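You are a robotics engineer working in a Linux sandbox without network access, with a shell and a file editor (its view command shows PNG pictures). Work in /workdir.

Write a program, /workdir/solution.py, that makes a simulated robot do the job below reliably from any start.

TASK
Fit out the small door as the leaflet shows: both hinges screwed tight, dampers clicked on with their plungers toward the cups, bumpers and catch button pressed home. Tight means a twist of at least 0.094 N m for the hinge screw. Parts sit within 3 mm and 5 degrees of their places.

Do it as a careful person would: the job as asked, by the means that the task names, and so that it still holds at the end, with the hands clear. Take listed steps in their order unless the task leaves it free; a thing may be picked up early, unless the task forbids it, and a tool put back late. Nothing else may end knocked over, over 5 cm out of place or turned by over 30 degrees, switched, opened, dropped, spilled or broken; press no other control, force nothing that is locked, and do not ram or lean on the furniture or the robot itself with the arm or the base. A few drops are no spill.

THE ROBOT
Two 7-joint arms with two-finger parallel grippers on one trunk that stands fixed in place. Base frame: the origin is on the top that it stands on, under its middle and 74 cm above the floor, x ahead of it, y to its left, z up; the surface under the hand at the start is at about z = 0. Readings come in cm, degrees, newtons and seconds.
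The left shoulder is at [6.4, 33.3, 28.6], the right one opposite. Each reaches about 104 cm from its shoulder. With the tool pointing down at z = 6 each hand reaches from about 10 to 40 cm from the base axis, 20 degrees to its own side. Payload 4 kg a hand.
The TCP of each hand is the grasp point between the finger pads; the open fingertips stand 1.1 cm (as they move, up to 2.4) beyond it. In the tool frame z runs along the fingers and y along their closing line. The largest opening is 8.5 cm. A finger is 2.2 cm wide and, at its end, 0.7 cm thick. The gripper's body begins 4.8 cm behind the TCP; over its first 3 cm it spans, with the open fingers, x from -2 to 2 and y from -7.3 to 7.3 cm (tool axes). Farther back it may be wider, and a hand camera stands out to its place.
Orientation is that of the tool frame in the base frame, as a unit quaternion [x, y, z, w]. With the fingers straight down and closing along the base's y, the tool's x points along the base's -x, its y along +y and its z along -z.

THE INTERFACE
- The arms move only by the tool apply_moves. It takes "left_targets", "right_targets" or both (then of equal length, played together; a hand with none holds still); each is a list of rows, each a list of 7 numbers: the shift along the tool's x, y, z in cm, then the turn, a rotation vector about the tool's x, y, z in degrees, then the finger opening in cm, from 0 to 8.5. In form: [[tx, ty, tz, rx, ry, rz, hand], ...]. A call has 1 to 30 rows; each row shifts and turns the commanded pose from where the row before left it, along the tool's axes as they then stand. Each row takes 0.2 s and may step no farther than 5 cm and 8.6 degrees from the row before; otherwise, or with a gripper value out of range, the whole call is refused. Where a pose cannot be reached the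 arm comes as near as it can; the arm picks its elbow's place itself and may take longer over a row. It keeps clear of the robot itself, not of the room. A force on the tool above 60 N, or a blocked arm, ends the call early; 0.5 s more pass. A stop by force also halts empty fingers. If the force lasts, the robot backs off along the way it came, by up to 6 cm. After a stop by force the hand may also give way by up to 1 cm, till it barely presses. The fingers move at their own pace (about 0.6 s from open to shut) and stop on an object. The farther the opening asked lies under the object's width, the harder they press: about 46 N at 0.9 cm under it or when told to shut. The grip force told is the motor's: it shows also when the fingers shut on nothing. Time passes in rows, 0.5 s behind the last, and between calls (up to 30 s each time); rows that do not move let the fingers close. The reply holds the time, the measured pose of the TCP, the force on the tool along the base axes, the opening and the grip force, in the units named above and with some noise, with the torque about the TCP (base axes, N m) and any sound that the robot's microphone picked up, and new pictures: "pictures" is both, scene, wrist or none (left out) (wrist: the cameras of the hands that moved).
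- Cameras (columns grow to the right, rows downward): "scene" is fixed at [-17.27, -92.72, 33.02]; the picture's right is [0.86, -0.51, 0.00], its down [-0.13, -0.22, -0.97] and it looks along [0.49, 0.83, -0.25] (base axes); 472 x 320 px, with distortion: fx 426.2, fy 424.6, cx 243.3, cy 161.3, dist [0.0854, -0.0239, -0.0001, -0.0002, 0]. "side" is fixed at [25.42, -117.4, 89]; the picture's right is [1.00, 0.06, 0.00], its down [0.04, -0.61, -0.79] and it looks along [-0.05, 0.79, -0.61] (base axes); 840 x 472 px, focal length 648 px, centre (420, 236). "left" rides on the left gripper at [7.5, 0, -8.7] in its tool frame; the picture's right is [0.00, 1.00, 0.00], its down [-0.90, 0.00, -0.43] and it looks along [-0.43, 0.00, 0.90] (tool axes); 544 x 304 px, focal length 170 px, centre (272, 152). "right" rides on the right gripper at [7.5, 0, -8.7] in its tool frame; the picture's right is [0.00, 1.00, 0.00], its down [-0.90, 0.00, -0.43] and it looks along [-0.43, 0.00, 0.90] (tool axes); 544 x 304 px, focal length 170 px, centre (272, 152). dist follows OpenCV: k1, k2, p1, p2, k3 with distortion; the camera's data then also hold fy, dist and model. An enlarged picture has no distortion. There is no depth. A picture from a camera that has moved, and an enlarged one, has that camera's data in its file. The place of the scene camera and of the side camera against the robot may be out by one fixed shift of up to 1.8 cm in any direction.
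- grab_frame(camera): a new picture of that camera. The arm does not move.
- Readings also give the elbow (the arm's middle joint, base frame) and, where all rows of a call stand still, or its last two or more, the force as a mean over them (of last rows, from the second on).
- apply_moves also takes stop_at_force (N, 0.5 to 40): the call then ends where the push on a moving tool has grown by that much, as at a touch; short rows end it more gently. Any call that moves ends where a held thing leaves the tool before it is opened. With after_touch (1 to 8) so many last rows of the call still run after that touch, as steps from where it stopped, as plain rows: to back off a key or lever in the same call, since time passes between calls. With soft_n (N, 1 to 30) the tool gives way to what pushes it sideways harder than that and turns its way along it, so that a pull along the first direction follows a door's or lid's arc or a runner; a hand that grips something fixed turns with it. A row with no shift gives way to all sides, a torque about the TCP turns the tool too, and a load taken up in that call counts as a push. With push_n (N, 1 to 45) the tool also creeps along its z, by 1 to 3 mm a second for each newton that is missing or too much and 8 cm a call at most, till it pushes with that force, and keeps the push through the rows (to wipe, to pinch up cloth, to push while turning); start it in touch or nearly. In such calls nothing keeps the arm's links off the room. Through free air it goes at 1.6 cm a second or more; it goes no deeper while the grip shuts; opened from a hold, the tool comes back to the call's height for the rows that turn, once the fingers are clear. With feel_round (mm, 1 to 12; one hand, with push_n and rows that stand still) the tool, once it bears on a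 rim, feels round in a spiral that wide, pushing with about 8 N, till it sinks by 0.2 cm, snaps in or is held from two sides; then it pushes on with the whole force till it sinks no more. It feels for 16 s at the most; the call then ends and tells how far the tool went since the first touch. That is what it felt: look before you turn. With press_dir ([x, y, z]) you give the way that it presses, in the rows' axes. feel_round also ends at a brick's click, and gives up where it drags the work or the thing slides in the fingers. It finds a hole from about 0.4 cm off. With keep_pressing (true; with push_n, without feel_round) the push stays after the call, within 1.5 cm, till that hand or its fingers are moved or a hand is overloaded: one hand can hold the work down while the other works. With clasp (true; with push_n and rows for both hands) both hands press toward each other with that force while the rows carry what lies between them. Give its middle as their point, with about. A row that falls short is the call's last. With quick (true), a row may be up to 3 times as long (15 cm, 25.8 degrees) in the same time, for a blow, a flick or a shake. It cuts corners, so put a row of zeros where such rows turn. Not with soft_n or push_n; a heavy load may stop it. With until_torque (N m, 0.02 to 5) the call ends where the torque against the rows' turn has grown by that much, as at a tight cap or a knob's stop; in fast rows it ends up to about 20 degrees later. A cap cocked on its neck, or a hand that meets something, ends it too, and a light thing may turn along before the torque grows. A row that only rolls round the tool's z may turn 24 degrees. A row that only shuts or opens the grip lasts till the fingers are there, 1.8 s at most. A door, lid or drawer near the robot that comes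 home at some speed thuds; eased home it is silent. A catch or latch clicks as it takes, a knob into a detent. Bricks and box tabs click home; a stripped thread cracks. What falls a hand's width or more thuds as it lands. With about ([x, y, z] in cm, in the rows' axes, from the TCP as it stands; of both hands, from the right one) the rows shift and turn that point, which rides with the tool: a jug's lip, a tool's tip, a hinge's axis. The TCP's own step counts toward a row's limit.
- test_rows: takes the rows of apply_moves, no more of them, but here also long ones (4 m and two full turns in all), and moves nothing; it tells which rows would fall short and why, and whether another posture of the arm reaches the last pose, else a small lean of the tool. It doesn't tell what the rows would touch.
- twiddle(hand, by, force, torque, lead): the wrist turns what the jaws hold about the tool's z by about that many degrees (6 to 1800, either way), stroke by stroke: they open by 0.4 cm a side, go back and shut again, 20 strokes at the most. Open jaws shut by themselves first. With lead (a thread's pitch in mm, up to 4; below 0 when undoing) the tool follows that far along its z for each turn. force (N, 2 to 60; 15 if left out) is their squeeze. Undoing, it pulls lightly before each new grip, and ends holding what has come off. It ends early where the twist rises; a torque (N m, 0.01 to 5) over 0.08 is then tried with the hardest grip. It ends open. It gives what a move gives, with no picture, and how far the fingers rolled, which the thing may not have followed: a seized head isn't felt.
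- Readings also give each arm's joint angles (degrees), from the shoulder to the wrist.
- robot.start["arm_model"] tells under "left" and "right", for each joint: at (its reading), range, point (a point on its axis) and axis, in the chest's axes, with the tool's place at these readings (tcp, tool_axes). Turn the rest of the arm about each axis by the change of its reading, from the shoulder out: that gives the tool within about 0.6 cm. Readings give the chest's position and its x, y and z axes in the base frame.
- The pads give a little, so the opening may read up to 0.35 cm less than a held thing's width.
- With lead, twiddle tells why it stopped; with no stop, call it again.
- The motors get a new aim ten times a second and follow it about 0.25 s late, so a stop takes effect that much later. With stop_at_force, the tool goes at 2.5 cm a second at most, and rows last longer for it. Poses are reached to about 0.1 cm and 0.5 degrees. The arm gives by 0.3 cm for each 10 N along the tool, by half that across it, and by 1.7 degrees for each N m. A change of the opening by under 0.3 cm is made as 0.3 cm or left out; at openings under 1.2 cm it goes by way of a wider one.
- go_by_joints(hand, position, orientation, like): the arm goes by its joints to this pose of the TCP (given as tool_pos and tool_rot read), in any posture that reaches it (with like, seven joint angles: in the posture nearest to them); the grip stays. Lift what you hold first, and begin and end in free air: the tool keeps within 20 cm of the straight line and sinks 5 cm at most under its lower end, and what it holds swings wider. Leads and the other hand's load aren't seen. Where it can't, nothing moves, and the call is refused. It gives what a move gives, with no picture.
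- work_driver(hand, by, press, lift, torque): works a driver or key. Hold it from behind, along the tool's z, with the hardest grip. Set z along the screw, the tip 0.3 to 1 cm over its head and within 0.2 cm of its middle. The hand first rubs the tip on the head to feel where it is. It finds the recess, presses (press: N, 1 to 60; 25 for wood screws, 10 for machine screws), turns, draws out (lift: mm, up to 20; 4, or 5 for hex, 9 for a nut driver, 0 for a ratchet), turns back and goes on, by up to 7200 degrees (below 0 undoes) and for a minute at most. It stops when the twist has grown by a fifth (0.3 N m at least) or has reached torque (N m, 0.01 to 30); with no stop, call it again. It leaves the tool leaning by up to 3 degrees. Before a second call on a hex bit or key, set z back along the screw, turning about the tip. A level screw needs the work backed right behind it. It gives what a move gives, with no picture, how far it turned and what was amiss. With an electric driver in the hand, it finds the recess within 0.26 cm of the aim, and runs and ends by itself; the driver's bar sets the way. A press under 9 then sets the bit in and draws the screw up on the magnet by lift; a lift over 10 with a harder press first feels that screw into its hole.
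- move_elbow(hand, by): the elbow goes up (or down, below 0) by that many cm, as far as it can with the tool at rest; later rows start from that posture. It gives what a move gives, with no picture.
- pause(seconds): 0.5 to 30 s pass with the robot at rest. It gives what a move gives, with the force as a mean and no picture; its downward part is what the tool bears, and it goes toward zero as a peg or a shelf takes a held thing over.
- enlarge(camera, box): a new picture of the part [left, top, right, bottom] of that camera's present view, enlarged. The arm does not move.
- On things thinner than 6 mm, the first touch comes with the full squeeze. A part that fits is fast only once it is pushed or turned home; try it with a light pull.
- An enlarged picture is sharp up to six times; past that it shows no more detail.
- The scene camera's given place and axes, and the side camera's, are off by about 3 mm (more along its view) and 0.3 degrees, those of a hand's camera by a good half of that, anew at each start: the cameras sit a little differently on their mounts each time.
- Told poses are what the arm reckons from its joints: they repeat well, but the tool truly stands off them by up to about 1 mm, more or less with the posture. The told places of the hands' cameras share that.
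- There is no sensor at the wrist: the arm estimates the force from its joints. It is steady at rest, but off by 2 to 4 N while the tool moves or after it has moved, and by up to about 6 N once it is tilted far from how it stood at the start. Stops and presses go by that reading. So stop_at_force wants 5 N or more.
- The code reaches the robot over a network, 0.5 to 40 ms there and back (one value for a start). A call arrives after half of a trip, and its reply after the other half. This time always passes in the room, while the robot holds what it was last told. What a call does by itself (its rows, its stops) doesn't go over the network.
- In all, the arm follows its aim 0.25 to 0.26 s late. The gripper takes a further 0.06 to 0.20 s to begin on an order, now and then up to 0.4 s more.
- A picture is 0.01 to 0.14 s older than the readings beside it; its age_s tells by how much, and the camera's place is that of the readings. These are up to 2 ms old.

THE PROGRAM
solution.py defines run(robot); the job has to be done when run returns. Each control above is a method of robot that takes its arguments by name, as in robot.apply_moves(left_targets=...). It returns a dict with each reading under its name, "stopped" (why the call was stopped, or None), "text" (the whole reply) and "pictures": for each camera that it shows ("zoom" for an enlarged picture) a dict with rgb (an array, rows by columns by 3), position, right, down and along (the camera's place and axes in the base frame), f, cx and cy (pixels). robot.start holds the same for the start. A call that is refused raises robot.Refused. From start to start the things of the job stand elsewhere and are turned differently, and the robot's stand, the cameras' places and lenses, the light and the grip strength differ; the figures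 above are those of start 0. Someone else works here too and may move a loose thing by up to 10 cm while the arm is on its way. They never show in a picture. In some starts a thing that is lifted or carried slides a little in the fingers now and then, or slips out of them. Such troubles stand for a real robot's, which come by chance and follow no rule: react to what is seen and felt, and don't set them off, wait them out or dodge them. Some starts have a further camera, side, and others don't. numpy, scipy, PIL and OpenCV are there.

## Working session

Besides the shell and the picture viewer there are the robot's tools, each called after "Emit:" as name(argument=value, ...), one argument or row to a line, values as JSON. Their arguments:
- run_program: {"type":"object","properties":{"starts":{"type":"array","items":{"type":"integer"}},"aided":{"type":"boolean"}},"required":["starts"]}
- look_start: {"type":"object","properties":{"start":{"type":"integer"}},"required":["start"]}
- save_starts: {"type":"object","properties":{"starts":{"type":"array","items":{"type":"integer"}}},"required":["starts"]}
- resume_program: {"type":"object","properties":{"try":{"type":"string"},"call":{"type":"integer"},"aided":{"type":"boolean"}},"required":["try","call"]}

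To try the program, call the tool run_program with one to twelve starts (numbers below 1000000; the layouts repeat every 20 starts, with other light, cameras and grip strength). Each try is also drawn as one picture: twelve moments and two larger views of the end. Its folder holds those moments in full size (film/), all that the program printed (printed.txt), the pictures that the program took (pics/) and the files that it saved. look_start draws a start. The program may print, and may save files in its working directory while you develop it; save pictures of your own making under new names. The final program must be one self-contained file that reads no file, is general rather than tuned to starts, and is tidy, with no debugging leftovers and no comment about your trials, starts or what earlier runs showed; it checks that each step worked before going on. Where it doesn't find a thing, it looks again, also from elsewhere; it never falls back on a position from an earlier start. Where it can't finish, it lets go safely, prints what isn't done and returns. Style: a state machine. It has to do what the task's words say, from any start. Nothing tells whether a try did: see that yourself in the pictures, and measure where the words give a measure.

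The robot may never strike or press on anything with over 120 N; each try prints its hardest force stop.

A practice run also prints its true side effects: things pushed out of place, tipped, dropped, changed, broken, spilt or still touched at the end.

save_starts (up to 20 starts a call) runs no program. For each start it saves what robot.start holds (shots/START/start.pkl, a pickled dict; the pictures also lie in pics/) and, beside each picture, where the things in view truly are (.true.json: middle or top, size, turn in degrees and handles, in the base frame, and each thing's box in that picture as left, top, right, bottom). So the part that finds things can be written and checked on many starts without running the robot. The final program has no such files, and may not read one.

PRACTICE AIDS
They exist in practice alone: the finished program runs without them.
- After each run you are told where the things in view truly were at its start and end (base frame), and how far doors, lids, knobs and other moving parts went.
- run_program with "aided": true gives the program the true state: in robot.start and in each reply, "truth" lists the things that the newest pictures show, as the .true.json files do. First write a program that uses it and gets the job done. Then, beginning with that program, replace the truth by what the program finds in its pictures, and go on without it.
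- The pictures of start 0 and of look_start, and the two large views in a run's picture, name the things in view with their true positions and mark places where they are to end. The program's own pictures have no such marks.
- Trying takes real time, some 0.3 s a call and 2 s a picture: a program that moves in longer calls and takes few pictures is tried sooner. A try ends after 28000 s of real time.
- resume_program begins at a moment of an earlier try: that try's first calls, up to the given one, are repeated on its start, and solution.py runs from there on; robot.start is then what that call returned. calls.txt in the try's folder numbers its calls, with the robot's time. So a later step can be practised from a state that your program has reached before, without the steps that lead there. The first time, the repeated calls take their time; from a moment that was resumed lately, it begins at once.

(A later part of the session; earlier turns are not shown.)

```bash
cd /workdir && ls runs | tail -8 && wc -l src/*.py tools/dbg.py && cat runs/026_start17/log.txt | cut -c1-220 | head -150
```

```text
024_start54
024_start55
025_start0
025_start1
025_start17
026_start13
026_start17
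026_start3
   145 src/a_core.py
   221 src/b_arm.py
   176 src/c_shapes.py
   165 src/d_eye.py
    96 src/e_door.py
   132 src/f_fit.py
   138 src/g_find.py
   101 src/h_pegs.py
   147 src/h_things.py
   274 src/i_room.py
   110 src/j_survey.py
    77 src/j_track.py
   175 src/k_handle.py
   179 src/l_fit.py
    40 src/l_screw.py
   140 src/m_job.py
   160 tools/dbg.py
  2476 total
[0 0s] STATE SURVEY None cpu 0
[73 128s] STATE FIND hinge 1 cpu 2
[80 139s]  = fit_hinge ((v0080) [38.38 16.38  2.5 ]y165.0t3.0 (. . . . . . . . . .)) -> ([38.4  16.4   2.89]y169.5t4.1 0.84)
[80 139s]  = fit_hinge ((v0080) [24.13 18.78  1.6 ]y95.0t6.0 (. . . . . . . . . . .)) -> ([23.92 19.    1.86]y94.7t2.5 0.34)
[80 139s]  = find_hinges  -> ((30.54 ([38.4  16.4   2.89]y169.5t4.1 0.84)) (10.98 ([23.92 19.    1.86]y94.7t2.5 0.34)))
[84 144s]  = fit_hinge ((v0084 v0080) [38.4  16.4   2.89]y169.5t4.1 (. . . . . . . . .)) -> ([38.45 16.47  2.37]y169.7t3.1 0.63)
[88 146s]  = fit_hinge ((v0088 v0080) [23.92 19.    1.86]y94.7t2.5 (. . . . . . . . .)) -> ([23.9  19.02  1.82]y94.8t3.1 0.29)
[88 146s]  = find_dampers  -> ((12.32 ([24.62 18.99  4.7 ]y-11.0t0.0 0.64)) (5.87 ([34.94 24.77  4.7 ]y179.8t0.0 0.32)))
[88 146s] STATE PICK hinge 1 cpu 5
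[88 146s]  > pick (left hinge@[38.45 16.47  2.37]y169.7t3.1 Fw1.5c0.0) lean [-1. -3.  0.] yaw 170 spare [2.]
[93 153s]  = fit_hinge ((v0093) [38.45 16.47  2.37]y169.7t3.1 (. . . . . . . . .) (0.50 0.50 0.10 4.00 1.00 1.00)) -> ([38.46 16.46  2.49]y169.6t2.8 0.69)
[93 153s]  = refit (hinge@[38.45 16.47  2.37]y169.7t3.1 v0093 .) -> 0.69
[100 160s]    feel left [34.8  17.16  5.06] -> None | (5,-0,1;1) (3,1,2;1) (2,2,3;0) (-6,-5,3;0)
[102 162s]    grip left 1.59 [-0.1 -0.8  0.3]
[103 164s]    lifted gap 1.59
[103 164s] STATE FIT hinge 1 cpu 5
[112 168s]  = held (v0107 v0112) shift [ 0.06 -0.02  0.02] turn [0.39 1.47 0.17] score 0.33
[129 181s]    feel left [20.04 -0.35  4.97] -> 0.02 | (1,5,1;1) (-1,4,6;2) (-3,4,19;5) (-5,4,32;8) (-5,6,0;0)
[133 184s]  = fit_seated_hinge (v0133 [23.67 -0.55  2.15]y176.9t0.0 ()) -> ([23.57 -0.45  2.15]y176.9t0.0 0.35)
[133 184s] STATE FIND hinge 2 cpu 5
[138 187s]  = find_hinges  -> ()
[138 187s]  = find_dampers  -> ((8.14 ([39.   22.77  4.7 ]y-59.8t0.0 0.33)) (4.57 ([19.19  0.71  4.7 ]y177.3t0.0 0.36)))
[143 193s]  = fit_hinge ((v0143) [40.03 24.78  2.5 ]y170.0t3.0 (. . . . . . . . . . damper@[24.62 18.99  4.7 ]y-11.0t0.0 .)) -> ([39.97 24.82  2.6 ]y169.4t2.8 0.67)
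[143 193s]  = fit_hinge ((v0143) [25.93 26.28  2.5 ]y100.0t3.0 (. . . . . . . . . . damper@[24.62 18.99  4.7 ]y-11.0t0.0 . .)) -> ([25.51 26.15  2.61]y98.2t2.7 0.26)
[143 193s]  = find_hinges  -> ((24.19 ([39.97 24.82  2.6 ]y169.4t2.8 0.67)) (10.45 ([25.51 26.15  2.61]y98.2t2.7 0.26)))
[147 197s]  = fit_hinge ((v0147 v0143) [39.97 24.82  2.6 ]y169.4t2.8 (. . . . . . . . . .)) -> ([39.99 24.75  2.4 ]y169.5t3.2 0.60)
[151 202s]  = fit_hinge ((v0151 v0143) [25.51 26.15  2.61]y98.2t2.7 (. . . . . . . . . .)) -> ([25.54 26.18  2.85]y98.1t3.6 0.23)
[151 202s]  = find_dampers  -> ((10.85 ([26.11 27.34  4.7 ]y-6.8t0.0 0.53)) (3.20 ([15.4 39.6  4.7]y-177.9t0.0 0.17)))
[151 202s] STATE PICK hinge 2 cpu 9
[151 202s]  > pick (left hinge@[39.99 24.75  2.4 ]y169.5t3.2 Fw1.5c0.0) lean [-1. -3.  0.] yaw 169 spare [2.]
[156 208s]  = fit_hinge ((v0156) [39.99 24.75  2.4 ]y169.5t3.2 (. . . . . . . . . .) (0.50 0.50 0.10 4.00 1.00 1.00)) -> ([40.02 24.74  2.47]y169.5t2.8 0.72)
[156 208s]  = refit (hinge@[39.99 24.75  2.4 ]y169.5t3.2 v0156 .) -> 0.72
[163 215s]    feel left [36.36 25.44  5.04] -> None | (-9,-1,0;0) (1,-2,-0;-0) (-3,0,0;-0) (-3,-2,1;0)
[165 217s]    grip left 1.59 [-2.  -1.4  0.6]
[166 218s]    lifted gap 1.59
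[166 218s] STATE FIT hinge 2 cpu 10
[180 227s]  = held (v0170 v0180) shift [0.   0.   0.04] turn [ 0.05  1.21 -0.16] score 0.42
[197 239s]    feel left [ 19.08 -17.21   4.97] -> -0.02 | (-2,-1,7;1) (-1,0,3;2) (-1,0,17;4) (-3,-1,28;7) (-1,0,-0;2)
[201 243s]  = fit_seated_hinge (v0201 [ 22.65 -17.42   2.15]y176.9t0.0 ()) -> ([ 22.57 -17.36   2.15]y176.7t0.0 0.32)
[201 243s] STATE FIND screw 1 cpu 10
[217 263s]  = identify ((v0213 v0217) [ 23.67 -51.32   0.  ] .) -> screw80@[ 23.71 -50.92   0.5 ]y-94.8t80.0
[224 269s]   REFUSED go_by_joints it found no way there; nothing moved
[230 291s]  = identify ((v0221 v0230) [ 28.47 -44.44   2.2 ] .) -> None
[234 295s]   way right [ 28.32 -32.69  12.  ] -> [ 21.5  -44.51  12.96] [ 17.32 -10.     0.  ] 60 None 0.4s
[234 295s]   way right [ 28.32 -32.69  12.  ] -> [ 23.31 -45.    12.96] [20. -0.  0.] 90 None 0.6s
[234 295s]   way right [ 28.32 -32.69  12.  ] -> [ 25.12 -44.51  12.96] [17.32 10.   -0.  ] 120 None 0.9s
[237 301s]   REFUSED go_by_joints it found no way there; nothing moved
[243 326s]  = identify ((v0234 v0243) [ 23.31 -41.38   2.2 ] .) -> screw180@[ 23.19 -41.48   2.54]y-180.0t0.0
[250 332s]   REFUSED go_by_joints it found no way there; nothing moved
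[252 336s]   REFUSED go_by_joints it found no way there; nothing moved
[256 340s]  = identify ((v0247 v0256) [ 28.64 -39.41   2.2 ] .) -> bumper180@[ 28.6  -39.47   2.62]y-179.9t0.0
[264 348s]  = identify ((v0260 v0264) [ 23.38 -37.34   2.2 ] .) -> screw180@[ 23.34 -37.37   2.54]y180.0t0.0
[275 364s]  = identify ((v0268 v0275) [ 16.56 -34.39   0.  ] .) -> screw80@[ 16.23 -34.14   0.5 ]y-43.7t80.0
[283 372s]  = identify ((v0279 v0283) [ 27.26 -29.74   0.  ] .) -> bumper90@[ 27.28 -30.37   0.6 ]y96.7t90.0
[283 372s] STATE PICK screw 1 cpu 20
[283 372s]  > pick (right screw180@[ 23.34 -37.37   2.54]y180.0t0.0 Pw0.5c0.0) lean [-13.  15.   0.] yaw 40 spare [1.64]
[288 380s]  = refit (screw180@[ 23.34 -37.37   2.54]y180.0t0.0 v0288 .) -> 0.79
[294 385s]    feel right [ 23.9  -36.92   5.68] -> None | (0,-8,1;-1) (-5,2,-0;-1) (2,-2,-5;-1) (-3,-2,-2;-1)
[296 387s]    grip right 0.0 [ 0.6 -1.  -0.8]
[297 388s] TROUBLE the screw did not come between the fingers
[297 388s] STATE PICK screw 1 cpu 22
[297 388s]  > pick (right screw180@[ 23.19 -41.48   2.54]y-180.0t0.0 Pw0.5c0.0) lean [-13.  15.   0.] yaw 40 spare [2.]
[302 392s]  = refit (screw180@[ 23.19 -41.48   2.54]y-180.0t0.0 v0302 .) -> 0.79
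[308 398s]    feel right [ 23.83 -40.88   5.68] -> None | (3,-2,1;1) (-2,4,-3;0) (7,-2,-1;0) (3,1,3;1)
[310 400s]    grip right 0.0 [-0.7 -2.   0.6]
[311 400s] TROUBLE the screw did not come between the fingers
[311 400s] STATE PICK screw 1 cpu 23
[311 400s]  > pick (right screw80@[ 23.71 -50.92   0.5 ]y-94.8t80.0 Mw0.9c0.0) lean [10. -1.  0.] yaw -95 spare [1.84]
[317 413s]  = refit (screw80@[ 23.71 -50.92   0.5 ]y-94.8t80.0 v0317 .) -> 0.96
[326 420s]    feel right [ 23.72 -51.21   2.61] -> -0.03 | (1,2,-2;1) (0,5,1;1) (2,1,13;4) (2,1,27;9) (2,2,-2;1)
[328 422s]    grip right 0.87 [-0.5 -1.6 -0.1]
[329 424s]    lifted gap 0.87
[329 424s] STATE SET_DOWN screw 1 cpu 25
[339 435s]    feel right [30.56 -2.7   4.58] -> -0.01 | (-1,2,3;-1) (3,5,0;-1) (6,6,9;1) (6,6,23;4) (3,2,-2;0)
[354 461s]  = identify ((v0347 v0354) [30.59 -2.33  1.9 ] .) -> screw80@[30.61 -2.89  2.4 ]y-88.3t80.0
[354 461s] STATE PICK screw 1 cpu 27
[354 461s]  > pick (right screw80@[30.61 -2.89  2.4 ]y-88.3t80.0 Pw0.5c-0.1) lean [ 0.  0. -0.] yaw 92 spare [2.]
[362 477s]  = refit (screw80@[30.61 -2.89  2.4 ]y-88.3t80.0 v0362 .) -> 0.57
[371 485s]    feel right [30.6  -3.21  4.32] -> 0.01 | (5,-3,6;0) (3,-2,7;0) (6,2,18;2) (7,2,31;5) (4,-2,6;-1)
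[373 487s]    grip right 0.87 [-0.4  0.  -0.2]
[374 488s]    lifted gap 0.87
[374 488s] STATE PASS_OVER screw 1 cpu 28
[374 488s] TROUBLE the hands find no place to meet
```

```bash
cd /workdir && cat src/a_core.py src/b_arm.py
```

```text
"""Fits out the small door: hinges, screws, dampers, bumpers and catch button.

Lengths are in cm, angles in degrees and forces in N, all in the base frame unless said otherwise.
"""
import heapq
from collections import Counter
from copy import copy
from enum import Enum, auto
from functools import cached_property, lru_cache
from itertools import chain, groupby, islice, product

import cv2
import numpy as np
from scipy import ndimage
from scipy.optimize import least_squares
from scipy.spatial import ConvexHull
from scipy.spatial.transform import Rotation

# ----------------------------------------------------------------------------- geometry

UP = np.array([0.0, 0.0, 1.0])
DOWN = np.diag([-1.0, 1.0, -1.0])      # fingers straight down, closing along y


def unit(v):
    v = np.asarray(v, float)
    return v / np.maximum(np.linalg.norm(v, axis=-1, keepdims=True), 1e-9)


def turn(axis, degrees):
    """The matrix of a turn about a unit axis."""
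    x, y, z = axis
    k = np.array([[0.0, -z, y], [z, 0.0, -x], [-y, x, 0.0]])
    a = np.radians(degrees)
    return np.eye(3) + np.sin(a) * k + (1.0 - np.cos(a)) * (k @ k)


def rot_x(degrees):
    return turn((1.0, 0.0, 0.0), degrees)


def rot_y(degrees):
    return turn((0.0, 1.0, 0.0), degrees)


def rot_z(degrees):
    return turn((0.0, 0.0, 1.0), degrees)


def from_vector(v):
    return turn(unit(v), np.linalg.norm(v))


def to_vector(rot):
    return np.degrees(cv2.Rodrigues(np.ascontiguousarray(rot))[0].ravel())


def swing(a, b):
    """The rotation vector of the shortest turn that takes direction a to b."""
    c = np.array([a[1] * b[2] - a[2] * b[1], a[2] * b[0] - a[0] * b[2], a[0] * b[1] - a[1] * b[0]])
    return unit(c) * np.degrees(np.arctan2(np.linalg.norm(c), np.dot(a, b)))


def wrap(degrees):
    return (degrees + 180.0) % 360.0 - 180.0


def heading(v):
    return float(np.degrees(np.arctan2(v[1], v[0])))


def level(degrees):
    """The level unit vector with this heading."""
    return rot_z(degrees)[:, 0]


def aim(yaw, pitch=0.0):
    """A tool orientation: the camera looks toward yaw, the fingers lean that way by pitch."""
    return rot_z(yaw) @ rot_y(-pitch) @ DOWN


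class Pose:
    """A place and an orientation."""

    def __init__(self, pos, rot=np.eye(3)):
        self.pos, self.rot = np.array(pos, float), np.array(rot, float)

    def __matmul__(self, other):
        return Pose(self.at(other.pos), self.rot @ other.rot)

    def inverse(self):
        return Pose(-self.rot.T @ self.pos, self.rot.T)

    def at(self, local):
        return np.asarray(local, float) @ self.rot.T + self.pos

    def local(self, points):
        return (np.asarray(points, float) - self.pos) @ self.rot

    def shifted(self, shift):
        return Pose(self.pos + shift, self.rot)

    def raised(self, height):
        return self.shifted(height * UP)

    def backed(self, distance):
        return self.shifted(-distance * self.rot[:, 2])

    def nudged(self, shift=(0.0, 0.0, 0.0), turned=(0.0, 0.0, 0.0)):
        """Shifted, and turned about its own origin, in the base's axes."""
        return Pose(self.pos + shift, from_vector(turned) @ self.rot)

    @property
    def yaw(self):
        return heading(self.rot[:, 0])


def lean_and_yaw(rot):
    """A tool orientation as a lean (a rotation vector) and the yaw that it would have upright."""
    lean = swing(-UP, rot[:, 2])
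    return lean, heading(-(from_vector(-lean) @ rot)[:, 0])


def between(a, b, extra_turns=0, stride=4.0, twist=7.5):
    """Tool poses from a (left out) to b: place, lean and yaw each change evenly."""
    (lean_a, yaw_a), (lean_b, yaw_b) = lean_and_yaw(a.rot), lean_and_yaw(b.rot)
    yaw = wrap(yaw_b - yaw_a) + 360.0 * extra_turns
    angle = np.hypot(yaw, np.linalg.norm(lean_b - lean_a)) + 0.3 * np.linalg.norm(lean_b - lean_a)
    angle += abs(yaw) * 0.1 * min(1.0, np.linalg.norm(lean_b - lean_a) / 30.0)
    count = int(np.ceil(max(np.linalg.norm(b.pos - a.pos) / stride, angle / twist, 1e-6)))
    return [Pose(a.pos + s * (b.pos - a.pos),
                 from_vector(lean_a + s * (lean_b - lean_a)) @ aim(yaw_a + s * yaw))
            for s in np.arange(1, count + 1) / count]


class Failed(Exception):
    """A step did not work."""


class Lost(Failed):
    """A thing is gone from where it was, near some place."""

    def __init__(self, thing, near, how):
        super().__init__(f"the {thing.name} {how}")
        self.thing, self.near = thing, near


# ----------------------------------------------------------------------------- arms

class Kinematics:
    """The joints of one arm, to foresee what it can reach and which way its wrist must roll."""

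    def __init__(self, model, chest):
        self.rest = np.array(model["at"])
        self.low, self.high = np.array(model["range"]).T
        self.points = chest.at(model["point"])
        self.axes = np.array([unit(chest.rot @ a) for a in model["axis"]])
        axes = Rotation.from_matrix(np.array(model["tool_axes"]).T).as_matrix()
        self.tool = chest @ Pose(model["tcp"], axes)
        self.shoulder = np.r_[self.points[0, :2], self.points[1, 2]]
        self.wrist_length = np.linalg.norm(self.points[5] - self.tool.pos)
        self.senses = np.where(np.arange(7) % 2, 1.0, -np.sign(self.axes[0, 2]))
        self.upper_arm, self.forearm = np.linalg.norm(np.diff(self.points[[1, 3, 5]], axis=0), axis=1)

    def forward(self, joints):
        """The tool's pose and the Jacobian (cm and degrees, per degree)."""
        rot, shift = np.eye(3), np.zeros(3)
        points, axes = np.empty((7, 3)), np.empty((7, 3))
        for i in range(7):
            points[i], axes[i] = rot @ self.points[i] + shift, rot @ self.axes[i]
            rot = rot @ turn(self.axes[i], joints[i] - self.rest[i])
            shift = points[i] - rot @ self.points[i]
        tool = Pose(shift, rot) @ self.tool
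        return tool, np.vstack([np.radians(np.cross(axes, tool.pos - points)).T, axes.T])

    def follow(self, joints, poses, rounds=2):
        """The joints after tracking poses with the least motion, and the least room to a limit."""
        joints, room = np.array(joints, float), np.inf
        for pose in poses:
            for _ in range(rounds):
                tool, jac = self.forward(joints)
                error = np.r_[pose.pos - tool.pos, to_vector(pose.rot @ tool.rot.T)]
                step = jac.T @ np.linalg.solve(jac @ jac.T + 1e-3 * np.eye(6), error)
                joints += step * min(1.0, 40.0 / (np.abs(step).max() + 1e-9))
            room = min(room, np.min(joints - self.low), np.min(self.high - joints), 25.0 - np.abs(step).max())
        return joints, room

    def posture(self, poses):
        """The joints (with the wrist plain, and flipped over), the wrists and the elbows
        that take the tool to some poses with the elbow raised."""
        pos, rot = np.array([pose.pos for pose in poses]), np.array([pose.rot for pose in poses])
        wrist = pos - self.wrist_length * rot[:, :, 2]
        length, way = np.linalg.norm(wrist - self.shoulder, axis=1), unit(wrist - self.shoulder)
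        side = unit(np.cross(UP, way))
        along = (self.upper_arm ** 2 - self.forearm ** 2 + length ** 2) / (2.0 * length)
        out = np.sqrt(np.maximum(self.upper_arm ** 2 - along ** 2, 0.0))
        elbow = self.shoulder + along[:, None] * way + out[:, None] * np.cross(way, side)
        upper, fore = unit(elbow - self.shoulder), unit(wrist - elbow)
        pivot = unit(np.cross(fore, rot[:, :, 2]))
        pivot *= np.sign(np.sum(pivot * side, axis=1))[:, None]

        def angle(a, b, axis):
            return np.degrees(np.arctan2(np.sum(np.cross(a, b) * axis, axis=1), np.sum(a * b, axis=1)))

        joints = [angle(side, np.array([0.0, 1.0, 0.0]), UP), angle(UP, upper, side), 0.0 * length,
                  angle(upper, fore, side), angle(side, pivot, fore), angle(fore, rot[:, :, 2], pivot),
                  angle(-pivot, rot[:, :, 1], rot[:, :, 2])]
        plain = np.column_stack(joints) * self.senses
        return np.array([plain, wrap(plain * (1, 1, 1, 1, 1, -1, 1) + (0, 0, 0, 0, 180, 0, 180))]), wrist, elbow

    @staticmethod
    def easy(joints):
        return np.all(np.abs(joints) < (150.0, 120.0, 90.0, 141.5, 163.0, 110.0, 163.0), axis=-1) & (joints[..., 3] > 25.0)

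    def comfortable(self, joints):
        """Whether the wrist's joints have room left for fine work."""
        return np.all(np.abs(joints[4:]) < self.high[4:] - (8.0, 4.0, 8.0))

    def reaches(self, poses):
        """Which poses are within easy reach."""
        joints, wrist, _ = self.posture(poses)
        return self.easy(joints).any(0) & (np.linalg.norm((wrist - self.shoulder)[:, :2], axis=1) > 16.0)

    def lead(self, joints, a, b):
        """The poses from a to b with the wrist rolling the way that its limit allows,
        and the joints at their end; None where there is no such way."""
        wanted = min(4.0, np.min(np.minimum(joints - self.low, self.high - joints)) - 1.0)
        for extra in (0, -1, 1):
            poses = between(a, b, extra)
            if len(poses) < 50:
                end, room = self.follow(joints, poses)
                if room > wanted:
                    return poses, end
        return None


class Arm:
    """One arm with its newest readings and the pose that it was last told to take."""

    def __init__(self, robot, name):
        self.robot, self.name = robot, name
        start = robot.start
        chest = Pose(start["chest position"], np.array(start["chest axes"]).T)
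        self.kin = Kinematics(start["arm_model"][name], chest)
        self.reply = start
        self.opening = 8.5
        self.goal, self.free_moves = self.pose, 5
        self.touch, self.snapped = None, False      # where it was last held up, and whether something snapped on the way

    def reading(self, key):
        return np.array(self.reply[f"{self.name}_{key}"], float)

    @property
    def pose(self):
        return Pose(self.reading("tool_pos"), Rotation.from_quat(self.reading("tool_rot")).as_matrix())

    @property
    def gap(self):
        return float(self.reading("finger_gap"))

    @property
    def force(self):
        return self.reading("ft_force")

    @property
    def joints(self):
        return self.reading("joint angles")

    def heard(self, word):
        return word in self.reply["text"].lower()

    def take(self, reply):
        """Takes the reply of a call that left the commanded pose unknown."""
        self.reply = reply
        self.goal, self.free_moves = self.pose, 0
        return reply

    def off(self, pose):
        """How far the tool is from a pose, as distance and angle."""
        step = self.pose.inverse() @ pose
        return np.linalg.norm(step.pos), np.linalg.norm(to_vector(step.rot))

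    def rows(self, poses):
        rows, last = [], self.goal
        for pose in poses:
            step = last.inverse() @ pose
            rows.append([*map(float, step.pos), *map(float, to_vector(step.rot)), self.opening])
            last = pose
        return rows

    def play(self, poses, **options):
        """Moves through poses; tells whether the last one was reached unhindered."""
        for first in range(0, len(poses), 30):
            part = poses[first:first + 30]
            self.reply = self.robot.apply_moves(**{f"{self.name}_targets": self.rows(part)}, **options)
            distance, angle = self.off(part[-1])
            if self.reply["stopped"] or "push_n" in options or distance > 0.8 or angle > 3.0:
                self.take(self.reply)
                return False
            self.goal = part[-1]
        return True

    def line(self, pose, stride=4.0, **options):
        return self.play(between(self.goal, pose, 0, stride), **options)

    def fly(self, poses, **options):
        """A move in free air. The joints stick a little, so only the mean error is taken out."""
        if not self.play(poses, **options):
            return False
        self.free_moves += 1
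        error = self.goal.inverse() @ self.pose
        share = 1.0 / min(self.free_moves + 1, 8)
        self.goal = self.goal @ Pose(share * error.pos, from_vector(share * to_vector(error.rot)))
        return True

    def feel(self, pose, beyond, way=-UP, firm=0.26, step=0.15):
        """Goes along a way in small steps, to a pose and so far beyond it, till something holds
        the tool up. Tells how far short of the pose that was, or None where nothing did."""
        ahead, free, self.snapped = (pose.pos - self.goal.pos) @ way, self.force @ way, False
        for left in np.linspace(ahead, -beyond, int(np.ceil((ahead + beyond) / step - 0.1)) + 1)[1:]:
            error = self.pose.pos - self.goal.pos
            if left > 0.0 and error @ way > -0.14:
                self.goal = self.goal.shifted(0.5 * (error - way * (error @ way)))
            moved = self.play([pose.shifted(-left * way)])
            lag = (self.goal.pos - self.pose.pos) @ way
            self.snapped |= self.heard("snap")
            if not moved or lag + 0.02 * (free - self.force @ way) > firm:
                self.touch = self.pose
                self.play([self.goal.shifted(-(lag + 0.02) * way)])
                return (pose.pos - self.touch.pos) @ way
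        return None

    def press(self, forces):
        """Presses straight down with one force after another; tells whether something snapped home."""
        for force in forces:
            self.hold_still(8, push_n=force, press_dir=(-UP @ self.goal.rot).tolist())
            if self.heard("snap"):
                return True
        return False

    def hold_still(self, count=1, **options):
        return self.play([self.goal] * count, **options)

    def rest(self, seconds=0.5):
        self.reply = self.robot.pause(seconds=seconds)

    def grip(self, opening):
        self.opening = float(opening)
        self.hold_still()
        return self.gap

    def would_reach(self, poses):
        """Asks the robot whether it can follow poses."""
        some = [poses[round(k)] for k in np.linspace(0, len(poses) - 1, min(len(poses), 30))]
        return "short" not in self.robot.test_rows(**{f"{self.name}_targets": self.rows(some)})["text"]

    def swing_to(self, pose, joints):
        """Goes to a pose by the joints; tells whether it could."""
        try:
            self.reply = self.robot.go_by_joints(
                hand=self.name, position=pose.pos.tolist(), like=joints.tolist(),
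                orientation=Rotation.from_matrix(pose.rot).as_quat().tolist())
        except self.robot.Refused:
            return False
        self.take(self.reply)
        return self.off(pose)[0] < 1.0
```

```bash
cd /workdir && cat src/h_things.py src/i_room.py
```

```text
# ----------------------------------------------------------------------------- the things to be handled

FIT, PASS, MOVE = range(3)      # a grasp serves to fit a thing, to pass it to the other hand, or only to move it

PITCHES = (0, -10, 10, -20, 20, -30, 30, -40, 40, -50, 50)
OFFSETS = (0.0, -0.45, 0.45, -0.85, 0.85)


class Grasp:
    """A way to hold a thing: the tool's pose in the thing's frame and the width between the pads.
    A point of the thing lies between the pads, x off their middle and depth behind their tips."""

    def __init__(self, rot, point, x, depth, width, slack):
        self.tool = Pose(point - rot @ [x, 0.0, fingertip(width) - depth], rot)
        self.point, self.width, self.opening = np.array(point, float), width, round(width + slack, 2)
        self.use, self.cost = FIT, 0.6 * abs(x)

    @property
    def tips(self):
        return self.tool.at(corners(span(PAD), (0.0,), (fingertip(self.width),)))

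    def serving(self, use, cost=0.0):
        self.use, self.cost = use, self.cost + cost
        return self


class Loose(Body):
    """A thing that rests on a ground of some height. The hand looks at it from its standoff
    before it takes it, knows it where it fits with its likeness, and frees it by its lift."""

    standoff, likeness, lift = 3.0, 0.45, 2.5

    def __init__(self, name, solid, pose, ground):
        super().__init__(solid, pose)
        self.name, self.whole, self.ground, self.tried = name, solid, ground, []

    def awkward_grasps(self):
        return ()


class Hinge(Loose):
    def __init__(self, pose, ground):
        super().__init__("hinge", HINGE, pose, ground)

    def grasps(self):
        for yaw, pitch, along, x in product((0, 180), PITCHES[:9], (3.6, 4.6), (0.0, 0.5)):
            yield Grasp(aim(yaw, pitch), (along, 0.0, 0.95), x * np.sign(pitch), 0.6, 1.5, 1.8).serving(FIT, along - 3.6)

    def refit(self, view, room):
        self.pose, score = fit_hinge([view], self.pose, room.fittings, (0.5, 0.5, 0.1, 4.0, 1.0, 1.0))
        return score


class Damper(Loose):
    def __init__(self, pose, ground):
        super().__init__("damper", DAMPER, pose, ground)

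    def grasps(self):
        for yaw, pitch in product((0, 180), PITCHES[:9]):
            yield Grasp(aim(yaw, pitch), (0.0, 0.0, -0.5), 0.01 * pitch, 0.45, 2.2, 1.2)

    def refit(self, view, room):
        sight = Sight(view, colourless(view, view.scale(self.pose.pos)), room.fittings)
        self.pose, score = fit(DAMPER, slide(self.pose), (0.5, 0.5, 5.0), [sight])
        return score


class Driver(Loose):
    """The electric screwdriver. It is held with the camera on the side where its bar hides the least."""

    standoff, lift = 4.0, 9.5

    def __init__(self, pose):
        super().__init__("screwdriver", DRIVER, pose, 0.0)
        self.whole = DRIVER_IN_HAND

    def grasps(self):
        yield Grasp(aim(0.0), (0.0, 0.0, -2.3), 0.0, fingertip(4.2), 4.2, 2.0)

    def refit(self, view, room):
        self.pose, score = fit(DRIVER, slide(self.pose), (0.6, 0.6, 8.0), [Sight(view, green(view, view.scale(self.pose.pos)))])
        return score


class Part(Loose):
    """A screw, bumper or button, tilted so far from upright."""

    standoff, lift = 0.0, 2.0

    def __init__(self, peg, pose, tilt, ground):
        super().__init__(peg.name, peg.solid if tilt else peg.cap, pose, ground)
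        self.peg, self.whole, self.tilt = peg, peg.solid, tilt

    def fit(self, sight, reach, angle):
        """Moves it to where a picture shows it, and tells how well it fits there."""
        self.pose, score = fit(self.solid, slide(self.pose), (reach, reach, angle if self.tilt % 180 else 0.1), [sight])
        return score

    def refit(self, view, room):
        return self.fit(sight_of(view, np.r_[self.pose.pos[:2], self.ground], room), 0.45, 12.0)

    def grasps(self):
        """The grasps across its head or its stem."""
        peg, inward, lies = self.peg, self.pose.rot.T, self.tilt % 180
        along = heading(self.pose.rot[:, 2]) if lies else self.pose.yaw
        for yaw, pitch, x in product(range(0, 360, 180 if lies else 20), PITCHES + (-60,), OFFSETS):
            rot = inward @ aim(along + yaw, pitch)
            head = Grasp(rot, (0.0, 0.0, 0.0), x, 0.36 if lies and peg is BUTTON else 0.25, 2.0 * peg.radius, 0.9)
            upright = rot[2, 2] < -0.7 and head.tips[:, 2].min() + peg.tip > 0.7
            yield head.serving(FIT if upright else MOVE, 2.0 * upright * (1.0 + rot[2, 2]))
            stem = Grasp(rot, (0.0, 0.0, 0.28 - peg.tip), x, 0.28, STEM, 1.0)
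            if self.tilt == 180.0 and stem.tips[:, 2].max() < -peg.head / 2 - 0.22:
                yield stem.serving(PASS)
        if 75.0 < self.tilt < 100.0:
            point = np.array([0.0, 0.0, 0.3 - peg.tip])
            depth = min(0.4, self.pose.at(point)[2] - self.ground - 0.03)
            for yaw, side in ((0.0, 1.0), (180.0, -1.0)):
                x = side * (PAD - (0.42 if peg is SCREW else 0.3))
                yield Grasp(inward @ aim(along + yaw), point, x, depth, STEM, 1.0).serving(PASS, -0.5 * side)

    def awkward_grasps(self):
        """Grasps from any side, on whatever comes between the pads, for a part in a tight corner."""
        points = self.pose.at(self.solid.points)
        middle = self.pose.pos if self.tilt % 180 == 0 else points.mean(0)
        for yaw, pitch, roll in product(range(0, 360, 15), PITCHES + (-5, 5, -15, 15), (0, -8, 8)):
            rot = aim(yaw, pitch) @ rot_x(roll)
            local = (points - middle) @ rot
            reach = np.ptp(local[:, 1]) / 2 + 0.4 + PAD_THICKNESS
            for x in OFFSETS + (-1.15, 1.15):
                lowest = middle[2] - x * rot[2, 0] - PAD * abs(rot[2, 0]) - reach * abs(rot[2, 1])
                depth = (self.ground + 0.06 - lowest) / rot[2, 2]
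                inside = np.minimum(PAD - np.abs(local[:, 0] + x), depth - local[:, 2])
                held, near = local[inside > 0.17], local[inside > -0.1]
                if len(held) > 8 and np.ptp(held[:, 1]) > max(0.45, np.ptp(near[:, 1]) - 0.2):
                    ends = [held[side * held[:, 1] > (side * held[:, 1]).max() - 0.05].mean(0) for side in (-1, 1)]
                    skew = np.linalg.norm(swing(ends[1] - ends[0], (0.0, 1.0, 0.0)))
                    point, width = middle + rot[:, 1] * (ends[0][1] + ends[1][1]) / 2, np.ptp(held[:, 1])
                    grasp = Grasp(self.pose.rot.T @ rot, self.pose.local(point), x, depth, width, 0.7 + -width % 0.25)
                    yield grasp.serving(MOVE, 2.0 + 0.1 * abs(roll) + 0.1 * skew)

    def offered(self, across):
        """The grasp on its head from straight above, with the pads' edges along a direction."""
        edge = unit(np.r_[across[:2], 0.0])
        rot = np.column_stack([edge, np.cross(-UP, edge), -UP])
        return Grasp(rot, (0.0, 0.0, 0.0), 0.0, 0.22, 2.0 * self.peg.radius, 0.8)


# ----------------------------------------------------------------------------- keeping clear

TABLE = Solid([(span(150.0), span(150.0), (-10.0, 0.0))], step=100.0)
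UNKNOWN = Solid([((12.0, 80.0), span(80.0), (0.0, 27.0))], step=100.0)
COLUMN = Solid([(span(4.8), span(2.0), (0.0, 33.0)), (span(2.0), span(4.8), (0.0, 33.0))], step=100.0)
POLE = Solid([(span(4.5), span(4.5), (0.0, 90.0))], step=100.0)
DRIVER_ZONE = Solid([(span(2.15), span(2.15), (-13.4, 0.0)), (span(3.8), span(0.5), (-12.3, -11.3)),
                     (span(1.0), span(1.0), (-15.6, -13.4))], step=100.0)
HAND_DRIVER_ZONE = Solid([(span(1.8), span(1.8), (-12.6, 0.2))], step=100.0)
DRIVER_IN_HAND = Solid([(span(2.1), span(2.1), (-13.4, 0.0)), (span(4.3), span(0.6), (-12.5, -11.0)),
                        (span(0.9), span(0.9), (-17.0, -13.4)), (span(0.3), span(0.3), (-DRIVER_LENGTH, -17.0))], step=100.0)
WRIST = Solid([(span(a * radius), span(b * radius), zs) for radius, zs in ((4.1, (-10.5, -7.0)), (4.6, (-35.0, -10.5)))
               for a, b in ((1.0, 0.41), (0.41, 1.0), (0.74, 0.74))]
              + [((3.8, 10.4), span(2.2), (-12.5, -8.1)), ((4.6, 7.5), span(4.6), (-21.0, -14.0))], step=100.0)
TOUCHING = -0.12          # the room to spare where a pad just touches something


def boxes_of(bodies):
    """The middles, axes and half sizes of the boxes round the blocks of some bodies."""
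    return (np.vstack([body.pose.at(body.solid.middles) for body in bodies]),
            np.vstack([[body.pose.rot] * len(body.solid.middles) for body in bodies]),
            np.vstack([body.solid.halves for body in bodies]))


def limbs(starts, ends, radius):
    """Boxes round the links of an arm."""
    along = unit(ends - starts)
    side = unit(np.cross(along, (0.01, 0.0, 1.0)))
    halves = np.full(starts.shape, radius)
    halves[:, 0] += np.linalg.norm(ends - starts, axis=1) / 2
    return (starts + ends) / 2, np.stack([along, side, np.cross(along, side)], axis=2), halves


def gaps(ours, theirs, enough):
    """For each of our boxes, the gap to the nearest of theirs, exact only where it is less than enough."""
    offset = theirs[0][None] - ours[0][:, None]
    outside = np.abs(np.einsum("nmi,mij->nmj", offset, theirs[1])) - theirs[2]
    near, other = np.nonzero(outside.max(2) - np.linalg.norm(ours[2], axis=1)[:, None] < enough)
    a, b = ours[1][near].transpose(0, 2, 1), theirs[1][other].transpose(0, 2, 1)
    axes = np.concatenate([a, b, unit(np.cross(a[:, :, None], b[:, None] + 1e-4).reshape(-1, 9, 3))], axis=1)
    apart = (np.abs(axes @ offset[near, other, :, None]) - np.abs(axes @ ours[1][near]) @ ours[2][near, :, None]
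             - np.abs(axes @ theirs[1][other]) @ theirs[2][other, :, None])
    least = np.full(len(ours[0]), float(enough))
    np.minimum.at(least, near, apart.max(axis=(1, 2), initial=-np.inf))
    return least


class Room:
    """What is known of the things on the table."""

    def __init__(self, shoulders):
        self.fixed = [Body(TABLE, Pose(np.zeros(3))), Body(POLE, Pose(np.zeros(3)))]
        self.fixed += [Body(COLUMN, Pose(np.r_[at[:2], 0.0], rot_z(yaw))) for at in shoulders for yaw in (0, 45)]
        self.things = {}
        self.loose = []

    def named(self, *beginnings):
        return [body for name, body in self.things.items() if name.startswith(beginnings)]

    @property
    def grounds(self):
        return self.named("door", "screw board", "hinge board")

    @property
    def fittings(self):
        """All but the grounds and the loose things."""
        return self.fixed[1:] + [body for body in self.things.values() if body not in self.grounds]

    def forget(self, thing):
        self.loose[:] = [other for other in self.loose if other is not thing]

    def bodies(self, but=()):
        return [body for body in self.fixed + list(self.things.values()) + self.loose if body not in but]


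def hover(pose):
    """Where the tool waits, and looks, before it comes down to a pose."""
    return pose.backed(2.0).raised(1.3)


class Hand(Arm):
    """An arm that plans its ways round the things in the room, and uses its camera."""

    def __init__(self, robot, name):
        super().__init__(robot, name)
        self.eye = Eye(self)
        self.room = self.other = self.held = self.grasp = None
        self.side = np.sign(self.kin.shoulder[1])
        self.home = Pose([26.0, 56.0 * self.side, 33.0], aim(180.0 + 45.0 * self.side))
        self.hub = Pose([32.0, 14.0 * self.side, 36.0], aim(180.0))

    @property
    def load(self):
        """What the hand holds, in the tool frame."""
        return self.held and Body(self.held.whole, self.grasp.tool.inverse())

    def check_load(self):
        if self.held and self.gap < max(0.3, self.grasp.width - 0.8):
            thing, self.held, self.grasp = self.held, None, None
            raise Lost(thing, self.pose.pos, "slipped out of the fingers")

    def outline(self, poses, gap, load):
        """The boxes round the hand, its load and its forearm at some poses, and the gap each should keep."""
        pos, rot = np.array([pose.pos for pose in poses]), np.array([pose.rot for pose in poses])
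        own = [Body(fingers(round(gap, 1)), Pose(np.zeros(3))), Body(WRIST, Pose(np.zeros(3)))]
        middles, axes, halves = boxes_of(own + ([load] if load else []))
        _, wrist, elbow = self.kin.posture(poses)
        hand = (pos[:, None] + middles @ rot.transpose(0, 2, 1), rot[:, None] @ axes, np.tile(halves, (len(pos), 1, 1)))
        boxes = [np.concatenate([part, limb[:, None]], axis=1) for part, limb in zip(hand, limbs(wrist, elbow, 4.6))]
        margins = np.r_[0.02 + 0.035 * np.abs(2.4 - middles[:, 2]), 1.5]
        return [part.reshape(-1, *part.shape[2:]) for part in boxes], margins

    def spare(self, poses, gap=None, load=None, but=(), alone=False):
        """How much room the hand has to spare at each of some poses, up to 2 cm; if alone,
        once the other hand is parked."""
        other = self.other
        elbow = other.kin.posture([other.home])[2] if alone else other.reading("elbow")[None]
        things = [boxes_of(self.room.bodies(but)), limbs(other.kin.shoulder[None], elbow, 5.0),
                  other.outline([other.home if alone else other.goal], other.gap, other.load)[0]]
        boxes, margins = self.outline(poses, self.opening if gap is None else gap, load)
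        least = gaps(boxes, [np.concatenate(column) for column in zip(*things)], 4.0)
        return np.minimum((least.reshape(len(poses), -1) - margins).min(1), 2.0)

    def access(self, poses, gap, ground, but=()):
        """The room to spare beside the hand as it comes down to each of some poses over a ground
        of some height; -1 where it can't."""
        spare = np.full(len(poses), -1.0)
        under = [body for body in [self.room.fixed[0]] + self.room.grounds if body.pose.pos[2] < ground + 0.1]
        fine = np.nonzero(self.kin.reaches(poses) & self.kin.reaches([hover(pose) for pose in poses]))[0]
        if len(fine):
            fine = fine[self.spare([poses[k].raised(0.2) for k in fine], gap, None, but, True) > TOUCHING]
        if len(fine):
            path = [step for k in fine for step in (poses[k], poses[k].raised(1.0), hover(poses[k]))]
            spare[fine] = self.spare(path, gap, None, [*but, *under], True).reshape(-1, 3).min(1)
        return spare

    def view_cost(self, pose, points):
        """How badly the camera sees some points from a tool pose."""
        eye = pose.at(CAMERA.pos)
        hidden = np.any([body.hides(eye, points) for body in self.room.fittings + self.room.grounds], axis=0).mean()
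        return 6.0 * hidden + 0.06 * max(0.0, np.linalg.norm(swing(UP, eye - points.mean(0))) - 30.0)

    def strain(self, poses):
        """How near to their limits some poses take the joints; 100 where they are out of easy reach."""
        joints = self.kin.posture(poses)[0]
        strain = np.sum((joints[..., 3:] / (141.0, 163.0, 110.0, 163.0)) ** 4, axis=-1) + [[0.0], [0.5]]
        return np.where(self.kin.reaches(poses), np.where(self.kin.easy(joints), strain, 100.0).min(0), 100.0)

    def effort(self, a, b):
        return np.linalg.norm(b.pos - a.pos) / 4.0 + np.linalg.norm(to_vector(b.rot @ a.rot.T)) / 8.0

    def leg(self, a, b, joints, flipped, spare):
        """The poses from a to b (none where both are high enough to go by the joints) and
        the joints at the end; None where the way is barred."""
        long_load = self.load is not None and self.load.solid is DRIVER_IN_HAND
        if min(a.pos[2], b.pos[2]) > 29.0 and not long_load:
            postures = self.kin.posture([b])[0][:, 0][::-1 if flipped else 1]
            easy = postures[self.kin.easy(postures)]
            if self.kin.reaches([b])[0] and (easy[0, 5] * joints[5] > 0.0 or min(a.pos[2], b.pos[2]) > 35.0):
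                return [], easy[0]
        leg = None if flipped else self.kin.lead(joints, a, b)
        if leg is None or (abs(leg[1][2]) > max(40.0, abs(joints[2]) + 10.0) and not long_load):
            return None
        close = [pose for p, q in zip([a] + leg[0], leg[0]) for pose in between(p, q, 0, 2.0, 4.0)]
        return leg if self.spare(close, max(self.opening, self.gap), self.load).min() > spare else None

    def way_to(self, goal):
        """The legs (poses, joints at the end, end) that lead to a goal through free air, or None."""
        nodes = [self.goal, goal, self.hub]
        for end in nodes[:2]:
            upright = aim(lean_and_yaw(end.rot)[1])
            nodes += [Pose(np.r_[end.pos[:2], height], upright) for height in (20.0, 31.0, 44.0)]
            nodes += [end.raised(5.0), end.raised(13.0), end.backed(9.0).raised(1.0),
                      end.raised(max(30.0 - end.pos[2], 2.0))]
        nodes.append(goal.raised(max(37.0 - goal.pos[2], 2.0)))
        wanted = np.minimum(self.spare(nodes, max(self.opening, self.gap), self.load) - 0.15, 0.8)
        wanted[2:] = 0.8
        queue, done, count = [(0.0, 0, 0.0, 0, 0, [], self.joints)], set(), 0
        while queue:
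            _, _, cost, last, index, legs, joints = heapq.heappop(queue)
            if index in done:
                continue
            if index != last:
                leg = self.leg(nodes[last], nodes[index], joints, index == len(nodes) - 1,
                               min(wanted[last], wanted[index]))
                if leg is None or (index == 1 and not self.kin.comfortable(leg[1])):
                    continue
                legs, joints = legs + [(*leg, nodes[index])], leg[1]
            if index == 1:
                return legs
            done.add(index)
            for k in set(range(len(nodes))) - done:
                total, count = cost + 2.0 + self.effort(nodes[index], nodes[k]), count + 1
                heapq.heappush(queue, (total + self.effort(nodes[k], goal), count, total, index, k, legs, joints))
        return None

    def travel(self, goal):
        """Goes to a goal; tells whether there was a way."""
        if self.effort(self.goal, goal) < 0.2:
            return self.line(goal)
        legs = self.way_to(goal)
        for by_rows, stage in groupby(legs or [], key=lambda leg: bool(leg[0])):
            stage = list(stage)
            poses = [pose for leg in stage for pose in leg[0]]
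            if not by_rows:
                _, joints, end = stage[-1]
                if not self.swing_to(end, joints):
                    if not (self.swing_to(self.hub, self.kin.posture([self.hub])[0][0, 0]) and self.swing_to(end, joints)):
                        return False
            elif not self.would_reach(poses):
                return False
            elif not self.fly(poses):
                raise Failed(f"the {self.name} arm was held up on its way")
        return legs is not None

    def go(self, goal):
        if not self.travel(goal):
            raise Failed(f"the {self.name} arm finds no way")

    def move(self, goal, stride=0.5):
        """A short straight move close to things."""
        if not self.line(goal, stride, stop_at_force=12.0):
            raise Failed(f"the {self.name} hand met something")

    def park(self):
        if self.off(self.home)[0] > 2.0:
            self.go(self.home)

    def stations(self, point, distance, lean=0.0, unlike=None):
        """Poses to see a point from, best first. The line of sight should lean so much from
        the vertical, and differ from that of an earlier view."""
        poses = [Eye.station(point, distance + more, aim(yaw, pitch), above) for yaw in range(0, 360, 30)
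                 for pitch, above in ((0, 22), (0, 5), (-20, 22), (-45, 22), (20, 22), (20, 5)) for more in (0, 7, 16)]
        poses = [pose for pose, fine in zip(poses, self.kin.reaches(poses)) if fine]
        poses = [pose for pose, spare in zip(poses, self.spare(poses) if poses else ()) if spare > 1.0]
        around = point + np.vstack([ring(0.0, 0.0, 0.0, 0.7, 6)[0], 0.5 * UP])
        hiders = self.room.fittings + self.room.grounds
        options = []
        for pose in poses:
            eye = pose.at(CAMERA.pos)
            line = unit(eye - point)
            cost = 0.5 * self.effort(self.goal, pose) + 0.4 * abs(np.degrees(np.arccos(line[2])) - lean)
            cost += 0.9 * (np.linalg.norm(eye - point) - distance)
            cost += 8.0 * np.any([body.hides(eye, around) for body in hiders], axis=0).sum()
            if unlike is not None:
                cost += 0.8 * max(0.0, 50.0 - np.linalg.norm(swing(line, unit(unlike.camera.pos - point))))
            options.append((cost, pose))
        return [pose for cost, pose in sorted(options, key=lambda option: option[0]) if cost < 60.0]

    def look(self, points, margin=0.0, density=0.0):
        self.rest()
        return self.eye.look(points, margin, density)

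    def peek(self, pose, points, heights):
        """Goes to a place above a pose from where neither hand nor load hides some points."""
        poses = [pose.raised(height).shifted(aside * level(way)) for height in heights
                 for aside, way in [(0.0, 0), *product((1.2, 2.5, 4.0, 6.0), range(0, 360, 45))]]
        own = [Body(fingers(round(self.gap, 1)), Pose(np.zeros(3)))] + ([self.load] if self.held else [])
        costs = 3.0 * np.maximum(0.6 - self.spare(poses, self.gap, self.load), 0.0) + 9.0 * ~self.kin.reaches(poses)
        for k, station in enumerate(poses):
            hidden = [body.hides(CAMERA.pos, station.local(points)) for body in own]
            hidden += [body.hides(station.at(CAMERA.pos), points) for body in self.room.fittings]
            costs[k] += 6.0 * np.any(hidden, axis=0).mean() + 0.1 * np.linalg.norm(station.pos - pose.pos)
        self.go(poses[np.argmin(costs)])

    def look_at(self, point, distance, margin, lean=0.0, unlike=None, density=0.0):
        """Goes where a point can be seen well, and looks; None where there is no such place."""
        self.other.park()
        for station in self.stations(np.asarray(point, float), distance, lean, unlike)[:8]:
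            if self.travel(station):
                return self.look(point, margin, density)
        return None
```

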